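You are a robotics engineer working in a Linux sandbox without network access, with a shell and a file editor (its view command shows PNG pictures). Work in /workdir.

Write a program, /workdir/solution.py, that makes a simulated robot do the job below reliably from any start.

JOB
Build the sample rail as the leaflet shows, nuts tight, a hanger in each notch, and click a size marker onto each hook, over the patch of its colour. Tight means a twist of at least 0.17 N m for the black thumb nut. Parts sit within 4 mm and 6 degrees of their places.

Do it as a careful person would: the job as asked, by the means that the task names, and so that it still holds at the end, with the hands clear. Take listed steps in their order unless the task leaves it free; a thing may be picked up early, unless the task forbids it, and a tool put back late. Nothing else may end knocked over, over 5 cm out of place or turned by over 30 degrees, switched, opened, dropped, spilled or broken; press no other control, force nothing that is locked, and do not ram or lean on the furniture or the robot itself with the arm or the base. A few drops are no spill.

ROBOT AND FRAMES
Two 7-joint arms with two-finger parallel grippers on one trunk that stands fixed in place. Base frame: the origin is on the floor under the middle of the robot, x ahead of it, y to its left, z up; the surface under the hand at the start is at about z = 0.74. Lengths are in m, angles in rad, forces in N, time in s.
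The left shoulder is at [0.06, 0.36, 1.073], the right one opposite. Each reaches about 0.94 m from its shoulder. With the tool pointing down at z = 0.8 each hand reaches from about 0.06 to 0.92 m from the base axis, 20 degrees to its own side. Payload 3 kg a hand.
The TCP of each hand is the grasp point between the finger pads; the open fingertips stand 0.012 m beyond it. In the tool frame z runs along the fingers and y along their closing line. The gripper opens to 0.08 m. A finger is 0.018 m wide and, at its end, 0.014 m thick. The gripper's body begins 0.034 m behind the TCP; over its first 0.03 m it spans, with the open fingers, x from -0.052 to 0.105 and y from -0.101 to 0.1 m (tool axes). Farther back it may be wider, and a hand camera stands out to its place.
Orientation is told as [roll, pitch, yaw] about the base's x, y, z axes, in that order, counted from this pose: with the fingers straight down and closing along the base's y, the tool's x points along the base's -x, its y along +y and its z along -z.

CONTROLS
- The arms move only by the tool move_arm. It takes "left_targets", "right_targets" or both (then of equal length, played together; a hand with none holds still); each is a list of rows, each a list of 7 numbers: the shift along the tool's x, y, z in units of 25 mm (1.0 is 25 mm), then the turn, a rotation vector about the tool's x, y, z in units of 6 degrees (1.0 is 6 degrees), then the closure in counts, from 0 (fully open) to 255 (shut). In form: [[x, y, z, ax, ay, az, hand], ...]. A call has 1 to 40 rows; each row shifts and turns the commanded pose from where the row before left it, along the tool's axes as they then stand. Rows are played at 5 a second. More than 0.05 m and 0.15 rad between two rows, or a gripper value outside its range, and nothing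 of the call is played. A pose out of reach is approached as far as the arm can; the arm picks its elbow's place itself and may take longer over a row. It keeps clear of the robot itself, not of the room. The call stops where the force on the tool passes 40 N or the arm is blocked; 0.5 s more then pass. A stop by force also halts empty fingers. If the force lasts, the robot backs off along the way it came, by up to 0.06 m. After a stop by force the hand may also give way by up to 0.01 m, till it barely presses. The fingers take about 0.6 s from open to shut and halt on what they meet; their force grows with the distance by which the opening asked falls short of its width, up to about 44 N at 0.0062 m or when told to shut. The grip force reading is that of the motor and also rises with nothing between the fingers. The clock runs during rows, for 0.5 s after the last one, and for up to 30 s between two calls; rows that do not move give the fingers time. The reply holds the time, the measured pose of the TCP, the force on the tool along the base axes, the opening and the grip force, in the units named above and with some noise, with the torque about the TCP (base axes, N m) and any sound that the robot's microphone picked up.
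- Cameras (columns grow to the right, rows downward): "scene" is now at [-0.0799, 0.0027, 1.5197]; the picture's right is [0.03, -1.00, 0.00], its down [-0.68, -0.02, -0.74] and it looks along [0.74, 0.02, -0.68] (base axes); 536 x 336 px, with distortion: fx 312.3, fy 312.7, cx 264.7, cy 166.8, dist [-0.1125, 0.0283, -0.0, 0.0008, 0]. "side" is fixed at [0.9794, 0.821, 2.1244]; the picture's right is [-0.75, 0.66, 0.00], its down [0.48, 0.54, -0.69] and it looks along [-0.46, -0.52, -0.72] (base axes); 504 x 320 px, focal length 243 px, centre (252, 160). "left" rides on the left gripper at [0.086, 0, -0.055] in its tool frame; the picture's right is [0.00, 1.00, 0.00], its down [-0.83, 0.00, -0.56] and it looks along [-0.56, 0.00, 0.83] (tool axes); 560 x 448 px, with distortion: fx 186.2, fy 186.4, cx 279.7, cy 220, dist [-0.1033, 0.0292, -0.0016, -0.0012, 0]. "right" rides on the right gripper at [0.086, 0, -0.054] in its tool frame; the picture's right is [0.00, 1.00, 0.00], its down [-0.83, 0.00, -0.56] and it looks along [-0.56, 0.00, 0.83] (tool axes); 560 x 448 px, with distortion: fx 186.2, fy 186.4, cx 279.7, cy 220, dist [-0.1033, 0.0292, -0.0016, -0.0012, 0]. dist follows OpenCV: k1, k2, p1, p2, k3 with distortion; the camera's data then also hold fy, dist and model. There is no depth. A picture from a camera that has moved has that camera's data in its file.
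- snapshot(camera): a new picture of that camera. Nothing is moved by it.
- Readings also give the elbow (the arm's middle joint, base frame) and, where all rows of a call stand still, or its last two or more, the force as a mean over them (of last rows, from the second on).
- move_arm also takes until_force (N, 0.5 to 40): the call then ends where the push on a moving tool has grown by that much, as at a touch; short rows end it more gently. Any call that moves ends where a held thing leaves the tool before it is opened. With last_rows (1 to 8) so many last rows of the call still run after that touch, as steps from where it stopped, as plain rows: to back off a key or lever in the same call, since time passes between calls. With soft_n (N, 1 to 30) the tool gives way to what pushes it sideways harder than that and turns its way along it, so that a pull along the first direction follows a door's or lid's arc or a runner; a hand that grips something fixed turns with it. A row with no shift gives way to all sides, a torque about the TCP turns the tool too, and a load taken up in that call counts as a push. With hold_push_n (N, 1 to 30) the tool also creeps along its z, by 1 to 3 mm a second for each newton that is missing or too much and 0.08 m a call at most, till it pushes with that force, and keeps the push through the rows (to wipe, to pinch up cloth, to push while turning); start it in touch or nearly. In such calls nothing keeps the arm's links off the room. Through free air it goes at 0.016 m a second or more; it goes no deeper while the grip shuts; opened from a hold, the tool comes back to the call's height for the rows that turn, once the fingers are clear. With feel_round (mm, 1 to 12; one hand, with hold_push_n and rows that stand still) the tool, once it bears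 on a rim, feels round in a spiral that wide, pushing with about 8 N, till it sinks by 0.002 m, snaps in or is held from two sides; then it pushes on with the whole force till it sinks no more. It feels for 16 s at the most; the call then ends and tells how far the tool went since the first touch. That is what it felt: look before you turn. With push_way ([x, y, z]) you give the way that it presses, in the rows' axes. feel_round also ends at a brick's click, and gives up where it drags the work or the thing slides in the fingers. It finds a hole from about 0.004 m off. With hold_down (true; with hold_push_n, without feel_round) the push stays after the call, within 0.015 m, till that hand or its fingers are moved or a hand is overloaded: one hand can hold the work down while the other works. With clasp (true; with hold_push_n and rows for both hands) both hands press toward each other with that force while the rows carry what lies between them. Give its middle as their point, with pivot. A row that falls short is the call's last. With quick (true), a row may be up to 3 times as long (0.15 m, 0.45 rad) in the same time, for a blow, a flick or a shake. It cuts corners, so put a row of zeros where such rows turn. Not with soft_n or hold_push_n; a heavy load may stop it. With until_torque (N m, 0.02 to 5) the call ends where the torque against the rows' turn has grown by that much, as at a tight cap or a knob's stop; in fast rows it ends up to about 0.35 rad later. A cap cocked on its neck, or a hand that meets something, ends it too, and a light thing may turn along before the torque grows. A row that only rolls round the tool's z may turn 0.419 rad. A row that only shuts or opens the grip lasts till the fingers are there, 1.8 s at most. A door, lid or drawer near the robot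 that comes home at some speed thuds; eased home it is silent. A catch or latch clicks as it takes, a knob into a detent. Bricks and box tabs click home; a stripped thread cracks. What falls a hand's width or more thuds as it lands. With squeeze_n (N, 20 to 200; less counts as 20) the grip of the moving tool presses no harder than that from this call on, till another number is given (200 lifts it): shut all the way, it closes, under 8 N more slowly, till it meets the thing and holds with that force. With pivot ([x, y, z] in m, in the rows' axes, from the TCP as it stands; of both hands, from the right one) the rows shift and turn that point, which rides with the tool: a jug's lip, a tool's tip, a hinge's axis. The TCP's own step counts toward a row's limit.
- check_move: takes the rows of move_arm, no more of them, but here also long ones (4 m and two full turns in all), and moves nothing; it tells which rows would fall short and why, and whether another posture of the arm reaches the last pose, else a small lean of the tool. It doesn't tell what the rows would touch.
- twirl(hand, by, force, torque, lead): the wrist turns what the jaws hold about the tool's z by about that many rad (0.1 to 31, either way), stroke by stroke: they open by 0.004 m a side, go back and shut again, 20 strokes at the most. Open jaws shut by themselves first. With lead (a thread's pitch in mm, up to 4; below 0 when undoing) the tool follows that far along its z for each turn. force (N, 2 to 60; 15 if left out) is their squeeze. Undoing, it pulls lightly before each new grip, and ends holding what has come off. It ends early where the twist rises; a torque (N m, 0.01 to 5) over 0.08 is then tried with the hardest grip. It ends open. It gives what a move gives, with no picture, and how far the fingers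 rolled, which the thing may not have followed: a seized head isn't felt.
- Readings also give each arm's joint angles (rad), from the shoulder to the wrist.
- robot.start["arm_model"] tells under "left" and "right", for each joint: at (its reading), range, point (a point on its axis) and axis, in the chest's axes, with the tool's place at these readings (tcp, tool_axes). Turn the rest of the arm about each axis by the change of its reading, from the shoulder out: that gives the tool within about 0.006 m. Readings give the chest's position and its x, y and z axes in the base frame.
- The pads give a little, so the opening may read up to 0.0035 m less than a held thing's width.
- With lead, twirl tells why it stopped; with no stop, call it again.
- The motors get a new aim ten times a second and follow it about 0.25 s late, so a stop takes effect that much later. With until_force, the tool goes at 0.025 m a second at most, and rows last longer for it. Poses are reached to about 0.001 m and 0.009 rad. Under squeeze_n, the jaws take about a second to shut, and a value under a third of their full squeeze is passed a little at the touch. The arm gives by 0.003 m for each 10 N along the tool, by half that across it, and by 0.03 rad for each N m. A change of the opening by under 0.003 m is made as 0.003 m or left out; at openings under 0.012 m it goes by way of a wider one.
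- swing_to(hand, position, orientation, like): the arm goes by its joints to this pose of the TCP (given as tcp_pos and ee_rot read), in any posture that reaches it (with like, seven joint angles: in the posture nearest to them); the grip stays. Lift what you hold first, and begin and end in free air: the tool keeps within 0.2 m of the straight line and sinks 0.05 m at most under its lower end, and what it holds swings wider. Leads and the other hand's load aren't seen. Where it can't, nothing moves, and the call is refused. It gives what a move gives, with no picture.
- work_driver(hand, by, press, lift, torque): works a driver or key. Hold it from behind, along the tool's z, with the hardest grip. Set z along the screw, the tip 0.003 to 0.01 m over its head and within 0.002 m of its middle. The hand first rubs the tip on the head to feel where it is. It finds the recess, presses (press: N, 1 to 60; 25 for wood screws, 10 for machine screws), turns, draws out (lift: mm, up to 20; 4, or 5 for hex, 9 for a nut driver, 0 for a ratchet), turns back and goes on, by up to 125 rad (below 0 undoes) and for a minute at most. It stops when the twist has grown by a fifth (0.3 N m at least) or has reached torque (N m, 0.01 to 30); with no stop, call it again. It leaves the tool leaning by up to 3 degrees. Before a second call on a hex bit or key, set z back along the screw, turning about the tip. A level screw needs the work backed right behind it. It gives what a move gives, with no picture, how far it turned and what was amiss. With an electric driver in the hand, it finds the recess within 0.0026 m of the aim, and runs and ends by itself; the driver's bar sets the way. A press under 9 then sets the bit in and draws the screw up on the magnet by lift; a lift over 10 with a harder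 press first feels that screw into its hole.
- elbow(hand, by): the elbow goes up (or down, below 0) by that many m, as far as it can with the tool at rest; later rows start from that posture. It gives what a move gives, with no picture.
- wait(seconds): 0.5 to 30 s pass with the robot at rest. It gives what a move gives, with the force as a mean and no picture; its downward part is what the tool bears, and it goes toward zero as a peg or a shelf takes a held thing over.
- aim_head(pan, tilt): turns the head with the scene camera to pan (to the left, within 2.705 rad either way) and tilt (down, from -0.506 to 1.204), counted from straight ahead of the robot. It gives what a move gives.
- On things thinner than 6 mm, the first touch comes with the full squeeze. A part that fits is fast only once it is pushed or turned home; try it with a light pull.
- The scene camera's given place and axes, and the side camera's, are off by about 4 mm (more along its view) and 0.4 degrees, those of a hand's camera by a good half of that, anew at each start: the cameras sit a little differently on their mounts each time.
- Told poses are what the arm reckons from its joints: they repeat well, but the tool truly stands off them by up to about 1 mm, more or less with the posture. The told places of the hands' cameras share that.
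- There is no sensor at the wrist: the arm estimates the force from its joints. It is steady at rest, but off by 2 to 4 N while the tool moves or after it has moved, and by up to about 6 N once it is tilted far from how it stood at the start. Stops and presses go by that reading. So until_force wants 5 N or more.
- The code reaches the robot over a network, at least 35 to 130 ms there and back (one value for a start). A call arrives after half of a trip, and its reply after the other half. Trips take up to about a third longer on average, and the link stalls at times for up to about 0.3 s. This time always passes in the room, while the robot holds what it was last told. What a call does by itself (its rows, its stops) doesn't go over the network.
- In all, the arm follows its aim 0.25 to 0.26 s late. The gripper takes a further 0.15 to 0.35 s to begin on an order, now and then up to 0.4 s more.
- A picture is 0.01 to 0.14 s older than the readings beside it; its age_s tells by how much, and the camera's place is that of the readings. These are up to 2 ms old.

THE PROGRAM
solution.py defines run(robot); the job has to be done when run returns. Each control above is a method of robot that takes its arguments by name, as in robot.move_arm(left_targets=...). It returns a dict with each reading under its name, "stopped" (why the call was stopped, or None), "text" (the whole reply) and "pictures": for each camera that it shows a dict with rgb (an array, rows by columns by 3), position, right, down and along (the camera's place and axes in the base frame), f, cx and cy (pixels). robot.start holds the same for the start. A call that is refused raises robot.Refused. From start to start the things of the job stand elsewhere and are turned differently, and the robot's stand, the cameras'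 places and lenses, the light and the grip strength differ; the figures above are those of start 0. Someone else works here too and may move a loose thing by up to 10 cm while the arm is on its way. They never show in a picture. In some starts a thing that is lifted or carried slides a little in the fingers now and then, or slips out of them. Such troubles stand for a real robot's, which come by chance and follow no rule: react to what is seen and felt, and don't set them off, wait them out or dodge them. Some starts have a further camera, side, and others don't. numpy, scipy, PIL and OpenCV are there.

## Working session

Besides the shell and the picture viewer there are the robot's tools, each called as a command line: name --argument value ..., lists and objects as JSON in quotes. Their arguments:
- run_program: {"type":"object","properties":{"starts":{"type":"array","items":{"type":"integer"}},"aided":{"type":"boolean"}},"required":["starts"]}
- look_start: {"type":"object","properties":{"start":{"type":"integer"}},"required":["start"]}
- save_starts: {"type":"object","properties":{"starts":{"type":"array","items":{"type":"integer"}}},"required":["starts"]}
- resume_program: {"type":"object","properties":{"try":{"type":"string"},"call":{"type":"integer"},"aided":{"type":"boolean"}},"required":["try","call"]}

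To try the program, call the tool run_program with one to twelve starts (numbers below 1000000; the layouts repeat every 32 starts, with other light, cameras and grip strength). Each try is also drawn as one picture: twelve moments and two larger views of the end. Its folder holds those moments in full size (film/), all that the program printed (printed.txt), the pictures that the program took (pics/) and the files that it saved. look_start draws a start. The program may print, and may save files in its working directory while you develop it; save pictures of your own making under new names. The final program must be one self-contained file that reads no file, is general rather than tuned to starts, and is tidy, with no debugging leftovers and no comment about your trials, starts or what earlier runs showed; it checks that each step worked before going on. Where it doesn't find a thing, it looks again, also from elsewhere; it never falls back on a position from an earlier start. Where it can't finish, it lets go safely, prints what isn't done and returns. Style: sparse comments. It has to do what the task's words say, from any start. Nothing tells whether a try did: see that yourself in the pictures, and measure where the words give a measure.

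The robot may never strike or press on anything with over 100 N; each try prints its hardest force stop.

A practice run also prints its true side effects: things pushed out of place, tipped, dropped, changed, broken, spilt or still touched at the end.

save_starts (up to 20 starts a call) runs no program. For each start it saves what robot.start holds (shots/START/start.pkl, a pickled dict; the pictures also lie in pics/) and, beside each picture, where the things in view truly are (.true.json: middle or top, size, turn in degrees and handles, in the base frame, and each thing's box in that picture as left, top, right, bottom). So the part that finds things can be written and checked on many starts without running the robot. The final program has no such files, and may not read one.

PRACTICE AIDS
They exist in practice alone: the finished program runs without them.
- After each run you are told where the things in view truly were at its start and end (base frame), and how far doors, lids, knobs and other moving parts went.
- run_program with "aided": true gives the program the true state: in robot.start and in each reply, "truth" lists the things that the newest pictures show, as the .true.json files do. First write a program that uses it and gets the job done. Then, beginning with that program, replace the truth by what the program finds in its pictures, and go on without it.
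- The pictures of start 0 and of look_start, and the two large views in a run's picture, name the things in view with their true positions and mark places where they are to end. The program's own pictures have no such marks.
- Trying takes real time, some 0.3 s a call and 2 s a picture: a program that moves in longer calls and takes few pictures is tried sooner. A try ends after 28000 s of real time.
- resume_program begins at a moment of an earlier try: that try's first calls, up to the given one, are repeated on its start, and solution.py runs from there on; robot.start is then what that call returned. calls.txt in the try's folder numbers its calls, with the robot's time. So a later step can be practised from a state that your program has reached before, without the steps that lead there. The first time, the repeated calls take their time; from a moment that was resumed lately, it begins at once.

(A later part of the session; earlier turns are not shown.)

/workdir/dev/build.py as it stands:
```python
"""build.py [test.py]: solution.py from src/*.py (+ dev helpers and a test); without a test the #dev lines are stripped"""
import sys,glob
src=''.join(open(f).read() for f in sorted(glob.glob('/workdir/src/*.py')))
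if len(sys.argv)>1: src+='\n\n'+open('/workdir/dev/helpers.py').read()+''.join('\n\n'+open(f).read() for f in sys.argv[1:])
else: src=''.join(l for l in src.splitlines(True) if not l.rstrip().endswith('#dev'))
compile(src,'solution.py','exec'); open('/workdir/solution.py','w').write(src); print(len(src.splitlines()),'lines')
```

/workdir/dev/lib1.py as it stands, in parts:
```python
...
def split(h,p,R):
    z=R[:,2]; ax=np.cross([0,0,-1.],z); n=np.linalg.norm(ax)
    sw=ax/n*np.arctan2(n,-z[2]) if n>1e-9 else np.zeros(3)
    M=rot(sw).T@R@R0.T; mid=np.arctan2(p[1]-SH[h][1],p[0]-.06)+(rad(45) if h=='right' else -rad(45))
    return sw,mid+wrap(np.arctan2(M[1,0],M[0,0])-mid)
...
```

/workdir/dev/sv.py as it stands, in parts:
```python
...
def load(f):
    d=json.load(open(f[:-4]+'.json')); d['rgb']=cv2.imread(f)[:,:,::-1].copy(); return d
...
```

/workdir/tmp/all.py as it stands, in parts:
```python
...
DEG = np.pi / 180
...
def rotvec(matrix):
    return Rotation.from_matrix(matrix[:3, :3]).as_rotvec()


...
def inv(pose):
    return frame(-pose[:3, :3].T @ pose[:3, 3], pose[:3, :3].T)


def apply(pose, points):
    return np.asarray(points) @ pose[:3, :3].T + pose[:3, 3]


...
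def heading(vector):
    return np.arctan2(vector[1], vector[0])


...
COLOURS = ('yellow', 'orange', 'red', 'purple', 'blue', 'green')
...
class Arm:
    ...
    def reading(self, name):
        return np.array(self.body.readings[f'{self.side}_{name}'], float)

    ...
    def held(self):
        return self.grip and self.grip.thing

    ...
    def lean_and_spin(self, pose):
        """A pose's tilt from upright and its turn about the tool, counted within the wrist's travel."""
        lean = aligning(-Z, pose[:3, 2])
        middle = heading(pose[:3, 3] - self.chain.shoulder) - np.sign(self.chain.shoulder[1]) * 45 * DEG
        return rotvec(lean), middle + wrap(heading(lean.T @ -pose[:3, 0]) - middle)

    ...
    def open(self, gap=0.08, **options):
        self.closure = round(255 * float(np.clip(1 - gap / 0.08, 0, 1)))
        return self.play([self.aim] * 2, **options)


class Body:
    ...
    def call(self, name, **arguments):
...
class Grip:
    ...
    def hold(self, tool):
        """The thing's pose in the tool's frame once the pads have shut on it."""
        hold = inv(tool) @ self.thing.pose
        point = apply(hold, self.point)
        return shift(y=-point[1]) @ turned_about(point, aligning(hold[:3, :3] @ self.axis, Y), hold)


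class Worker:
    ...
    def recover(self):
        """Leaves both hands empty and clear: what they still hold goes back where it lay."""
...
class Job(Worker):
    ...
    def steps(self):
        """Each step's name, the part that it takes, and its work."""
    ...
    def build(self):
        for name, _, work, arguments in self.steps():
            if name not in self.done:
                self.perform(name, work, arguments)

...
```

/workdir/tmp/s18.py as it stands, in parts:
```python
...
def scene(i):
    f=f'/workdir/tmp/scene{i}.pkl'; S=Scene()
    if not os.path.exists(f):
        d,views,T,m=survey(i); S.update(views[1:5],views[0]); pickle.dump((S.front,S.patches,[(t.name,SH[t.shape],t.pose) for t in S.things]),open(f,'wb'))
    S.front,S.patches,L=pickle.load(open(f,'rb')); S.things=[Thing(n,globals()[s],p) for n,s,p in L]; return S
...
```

View /workdir/tmp/a.png

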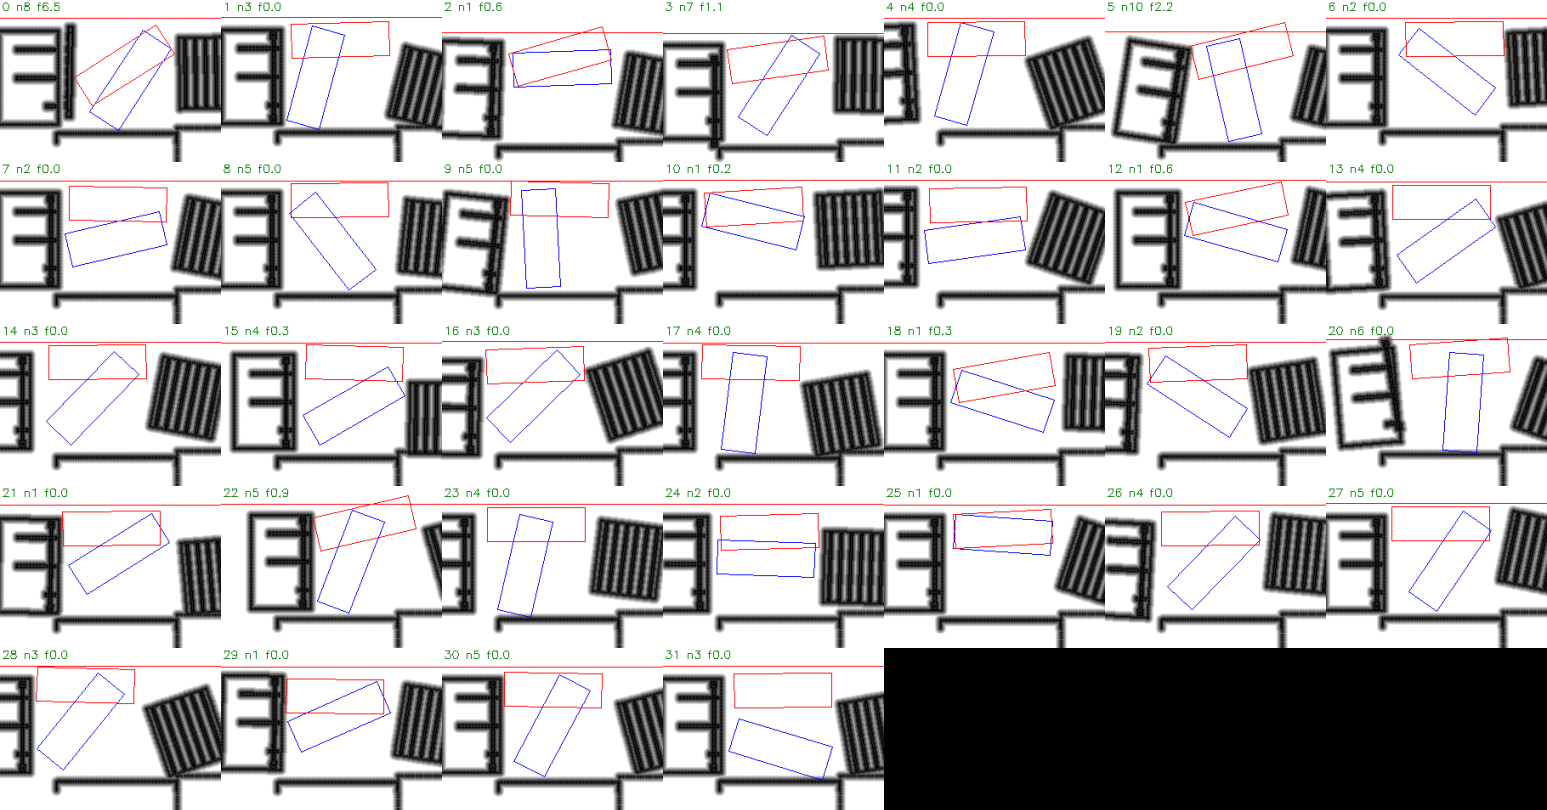

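```bash
cd /workdir && cat > dev/helpers.py <<'E'
import pickle,glob,time,traceback,os
LOG=open('log.txt','w',buffering=1); J=[None]; CALLS=[0]; PICS=[0]; G=globals()
def log(*a): print(f'{J[0].body.readings["time"]:.0f}#{CALLS[0]}p{PICS[0]}',*a,file=LOG)
def fmt(T): return '%s %s'%(np.round(T[:3,3]*1e3,1).tolist(),np.round(Rotation.from_matrix(T[:3,:3]).as_euler('xyz',degrees=True),1).tolist())
def ftool(a,T):
    l,s=a.lean_and_spin(T); return f'{a.side[0]}{np.round(T[:3,3]*1e3).astype(int).tolist()} lean{np.round(l[:2]/DEG).astype(int).tolist()} spin{s/DEG:.0f}'
KEY=dict(rail='notched',hanger='small')
def cmp(t,pose=None):
    pose=t.pose if pose is None else pose; c=apply(pose,t.shape.middle)
    me=f'y{heading(pose[:3,0])/DEG:.1f} t{np.arccos(np.clip(pose[2,2],-1,1))/DEG:.1f}'
    T=[q for q in J[0].body.readings.get('truth',[]) if KEY.get(t.name,t.name) in q['name']]
    if not T: return f'{t.name} {np.round(c*1e3,1).tolist()} {me}'
    q=min(T,key=lambda q:np.linalg.norm(c-q['centre']))
    return f"{t.name} {np.round(c*1e3).astype(int).tolist()} err{np.round((c-q['centre'])*1e3,1).tolist()} {me} /y{q['yaw']:.0f} t{q['tilt']}"
def wrapm(cls,name):
    def deco(f):
        old=getattr(cls,name); setattr(cls,name,lambda self,*a,**k:f(old,self,*a,**k))
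    return deco
@wrapm(Body,'call')
def _(old,self,name,**k):
    r=old(self,name,**k); CALLS[0]+=1; PICS[0]+=name=='snapshot'
    odd=[l[:170] for l in r['text'].split('\n') if l.startswith(('heard','stopped')) or 'out of reach' in l]
    if name=='twirl' or k.get('feel_round'): log(name,[l for l in r['text'].split('\n') if not l.startswith(('chest','head','left_j','right_j','left_e','right_e'))],r['stopped'])
    elif odd: log('  ',odd,[r[h+'_ft_force'] for h in('left','right') if h+'_targets' in k])
    return r
DEPTH=[0]
for nm in('refit','refine'):
    @wrapm(Scene,nm)
    def _(old,self,t,v,*a,nm=nm):
        DEPTH[0]+=1
        try: s=old(self,t,v,*a)
        finally: DEPTH[0]-=1
        if not DEPTH[0]: log(' ',nm,len(v),f's{s:.2f}',f'c{t.certainty:.1f}'*(t.name in COLOURS),cmp(t))
        return s
@wrapm(Scene,'update')
def _(old,self,*a):
    old(self,*a); log('survey',round(self.front,3),*[f'{t.name[:4]}{np.round(t.centre*1e3).astype(int).tolist()}' for t in self.things if not t.built and t.name!='clutter'])
@wrapm(Worker,'check_hold')
def _(old,self,arm):
    h=arm.hold; v=old(self,arm); d=arm.hold@inv(h); m=arm.held.shape.middle
    log('  hold',f'gap{arm.gap*1e3:.1f} d{np.round((apply(arm.hold,arm.grip.point)-apply(h,arm.grip.point))*1e3,1).tolist()}{np.round(rotvec(d)/DEG,1).tolist()}',cmp(arm.held,v.tool@arm.hold),'| before',cmp(arm.held,v.tool@h).split('err')[-1].split(' y')[0]); return v
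@wrapm(Worker,'choose')
def _(old,self,arm,*a):
    t0=time.process_time(); g,goal=old(self,arm,*a); log('  choose',g.axis.round(1),f'tilt{g.tilt/DEG:.0f}',ftool(arm,g.pose),'->',ftool(arm,goal@inv(g.hold(g.pose))),f'cpu{time.process_time()-t0:.1f}'); return g,goal
@wrapm(Worker,'grasp')
def _(old,self,arm,*a):
    old(self,arm,*a); log('  grasp',f'gap{arm.gap*1e3:.1f}',arm.reading('gripper_force'),ftool(arm,arm.pose))
@wrapm(Worker,'lower')
def _(old,self,arm,goal,e):
    r=old(self,arm,goal,e); log('  lower',r,np.round((arm.pose@arm.hold-goal)[:3,3]*1e3,1),arm.reading('ft_force'),arm.reading('wrist_torque')); return r
@wrapm(Job,'press')
def _(old,self,arm,tool,f):
    old(self,arm,tool,f); log('  press',f,np.round((arm.pose-tool)[:3,3]*1e3,1),arm.reading('ft_force'),self.body.heard)
@wrapm(Floorplan,'plan')
def _(old,self,p):
    m,f=old(self,p); log(' plan',round(f,1),[(int(e),round(d*1e3),round(a/DEG)) for e,d,a in m]); return m,f
class Pk(pickle.Pickler):
    def persistent_id(s,o):
        if o is J[0].body.robot: return 'robot'
        if isinstance(o,(Shape,type)): return next((k for k,v in G.items() if v is o),None)
@wrapm(Job,'perform')
def _(old,self,name,work,args):
    if not WANT(name): return
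    if self.scene.things:
        self.body.call('wait',seconds=0.5); self.body.readings.pop('pictures',None)
        with open(f'state_{self.body.readings["time"]:.1f}.pkl','wb') as f: Pk(f).dump((self,CALLS[0]))
    log('==',name,f'cpu{time.process_time():.0f}')
    def logged(*a):
        try: work(*a)
        except Trouble as e: log('!!',e); raise
    old(self,name,logged,args)
def resumed(robot):
    for f in glob.glob(f'/workdir/runs/*/state_{robot.start["time"]:.1f}.pkl'):
        u=pickle.Unpickler(open(f,'rb')); u.persistent_load=lambda k:robot if k=='robot' else G[k]; job,n=u.load()
        if all(np.allclose(job.body.readings[k],robot.start[k],atol=6e-4) for k in('left_tcp_pos','right_tcp_pos')): CALLS[0]=n; return job
def WANT(name): return True
def run(robot):
    J[0]=job=resumed(robot) or Job(robot)
    try:
        try: job.build()
        except Trouble: print('Not done:',[n for n,*_ in job.steps() if n not in job.done][:1])
        job.recover(); log('end',f'cpu{time.process_time():.0f}')
    except Exception: log(traceback.format_exc()); print(traceback.format_exc()[-600:])
E
echo "" > tests/all.py; python dev/build.py tests/all.py
```

```text
1706 lines
```

run_program --starts '[7,11]' --aided true

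```text
start 7: the program ran to its end; ended at 1098 s after 504 calls; force stops 0; side effects: none; picture: runs/015_start7/film.png
truly, at the start (base frame, m): rail foot middle [0.751, 0.028, 0.759], turned 103.0 degrees; rail post middle [0.713, -0.25, 0.765], turned -90.0 degrees; rail post middle [0.713, -0.298, 0.765], turned -90.0 degrees; notched rail middle [0.755, -0.202, 0.765], turned 0.0 degrees; small hanger middle [0.766, 0.456, 0.812], turned -11.0 degrees; small hanger middle [0.759, 0.421, 0.812], turned -11.0 degrees; small hanger middle [0.752, 0.385, 0.812], turned -11.0 degrees; small hanger middle [0.746, 0.35, 0.812], turned -11.0 degrees; small hanger middle [0.739, 0.315, 0.812], turned -11.0 degrees; small hanger middle [0.732, 0.279, 0.812], turned -11.0 degrees; black thumb nut middle [0.861, -0.263, 0.754], turned 57.0 degrees; black thumb nut middle [0.668, -0.394, 0.748], turned -84.0 degrees; yellow size marker middle [0.782, -0.355, 0.758], turned 0.0 degrees; orange size marker middle [0.578, -0.376, 0.753], turned 47.0 degrees; red size marker middle [0.836, -0.355, 0.758], turned 0.0 degrees; purple size marker middle [0.832, -0.409, 0.75], turned -10.0 degrees
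truly, at the end (base frame, m): rail foot middle [0.64, 0.029, 0.759], turned 92.0 degrees; rail post middle [0.646, -0.119, 0.842], turned 2.0 degrees; rail post middle [0.635, 0.177, 0.842], turned 2.0 degrees; notched rail middle [0.64, 0.03, 0.918], turned 92.0 degrees; small hanger middle [0.637, 0.088, 0.872], turned -177.0 degrees; small hanger middle [0.638, 0.05, 0.872], turned -177.0 degrees; small hanger middle [0.64, 0.01, 0.872], turned -178.0 degrees; small hanger middle [0.825, 0.158, 0.747], turned -122.0 degrees; small hanger middle [0.642, -0.03, 0.872], turned -177.0 degrees; small hanger middle [0.644, -0.071, 0.872], turned -177.0 degrees; black thumb nut middle [0.646, -0.119, 0.932], turned 172.0 degrees; black thumb nut middle [0.635, 0.177, 0.932], turned 87.0 degrees; yellow size marker middle [0.782, -0.355, 0.758], turned 0.0 degrees; orange size marker middle [0.578, -0.376, 0.753], turned 47.0 degrees; red size marker middle [0.836, -0.355, 0.758], turned 0.0 degrees; purple size marker middle [0.832, -0.409, 0.75], turned -10.0 degrees
hanger 3: the left arm was stopped: stopped in row 20 (left hand): the held thing left the tool; the commanded pose is now the measured one
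hanger 4: the hanger does not go into its notch
hanger 6: no hanger is to be seen
hanger 6: no hanger is to be seen
hanger 6: no hanger is to be seen
hanger 6: no hanger is to be seen
hanger 6: no hanger is to be seen
Not done: ['hanger 6']

start 11: the program ran to its end; ended at 1183 s after 663 calls; force stops 0; side effects: none; picture: runs/015_start11/film.png
truly, at the start (base frame, m): rail foot middle [0.755, -0.061, 0.759], turned -82.0 degrees; rail post middle [0.703, -0.347, 0.765], turned -90.0 degrees; rail post middle [0.703, -0.395, 0.765], turned -90.0 degrees; notched rail middle [0.745, -0.299, 0.765], turned 0.0 degrees; small hanger middle [0.777, 0.363, 0.812], turned -19.0 degrees; small hanger middle [0.765, 0.329, 0.812], turned -19.0 degrees; small hanger middle [0.754, 0.295, 0.812], turned -19.0 degrees; small hanger middle [0.743, 0.26, 0.812], turned -19.0 degrees; small hanger middle [0.731, 0.226, 0.812], turned -19.0 degrees; small hanger middle [0.72, 0.192, 0.812], turned -19.0 degrees; black thumb nut middle [0.843, -0.345, 0.754], turned 8.0 degrees; black thumb nut middle [0.855, -0.398, 0.754], turned -180.0 degrees; yellow size marker middle [0.668, -0.5, 0.751], turned -146.0 degrees; orange size marker middle [0.586, -0.473, 0.756], turned -17.0 degrees; red size marker middle [0.777, -0.494, 0.753], turned -122.0 degrees; purple size marker middle [0.664, -0.452, 0.758], turned 0.0 degrees
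truly, at the end (base frame, m): rail foot middle [0.62, -0.046, 0.759], turned -86.0 degrees; rail post middle [0.609, 0.102, 0.842], turned 4.0 degrees; rail post middle [0.632, -0.193, 0.842], turned 4.0 degrees; notched rail middle [0.621, -0.047, 0.918], turned 94.0 degrees; small hanger middle [0.613, 0.055, 0.872], turned 4.0 degrees; small hanger middle [0.616, 0.013, 0.872], turned 5.0 degrees; small hanger middle [0.62, -0.029, 0.872], turned 5.0 degrees; small hanger middle [0.623, -0.067, 0.872], turned 5.0 degrees; small hanger middle [0.625, -0.107, 0.872], turned 5.0 degrees; small hanger middle [0.629, -0.145, 0.872], turned 5.0 degrees; black thumb nut middle [0.609, 0.102, 0.932], turned 3.0 degrees; black thumb nut middle [0.632, -0.193, 0.932], turned -14.0 degrees; yellow size marker middle [0.613, 0.055, 0.94], turned 4.0 degrees; orange size marker middle [0.616, 0.013, 0.94], turned -175.0 degrees; red size marker middle [0.62, -0.029, 0.94], turned -175.0 degrees; purple size marker middle [0.623, -0.067, 0.94], turned 5.0 degrees
the first nut: the post is not where it was
the first nut: the post is not where it was
solution.py:1538: RuntimeWarning: invalid value encountered in arccos
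  topple = np.arccos(abs(up[side])) / DEG
the orange marker: the right arm was stopped: out of reach
the blue marker: the blue is not where it was
the blue marker: the blue is not where it was
the blue marker: the blue is not where it was
the blue marker: the blue is not where it was
the blue marker: the blue is not where it was
Not done: ['the blue marker']
```

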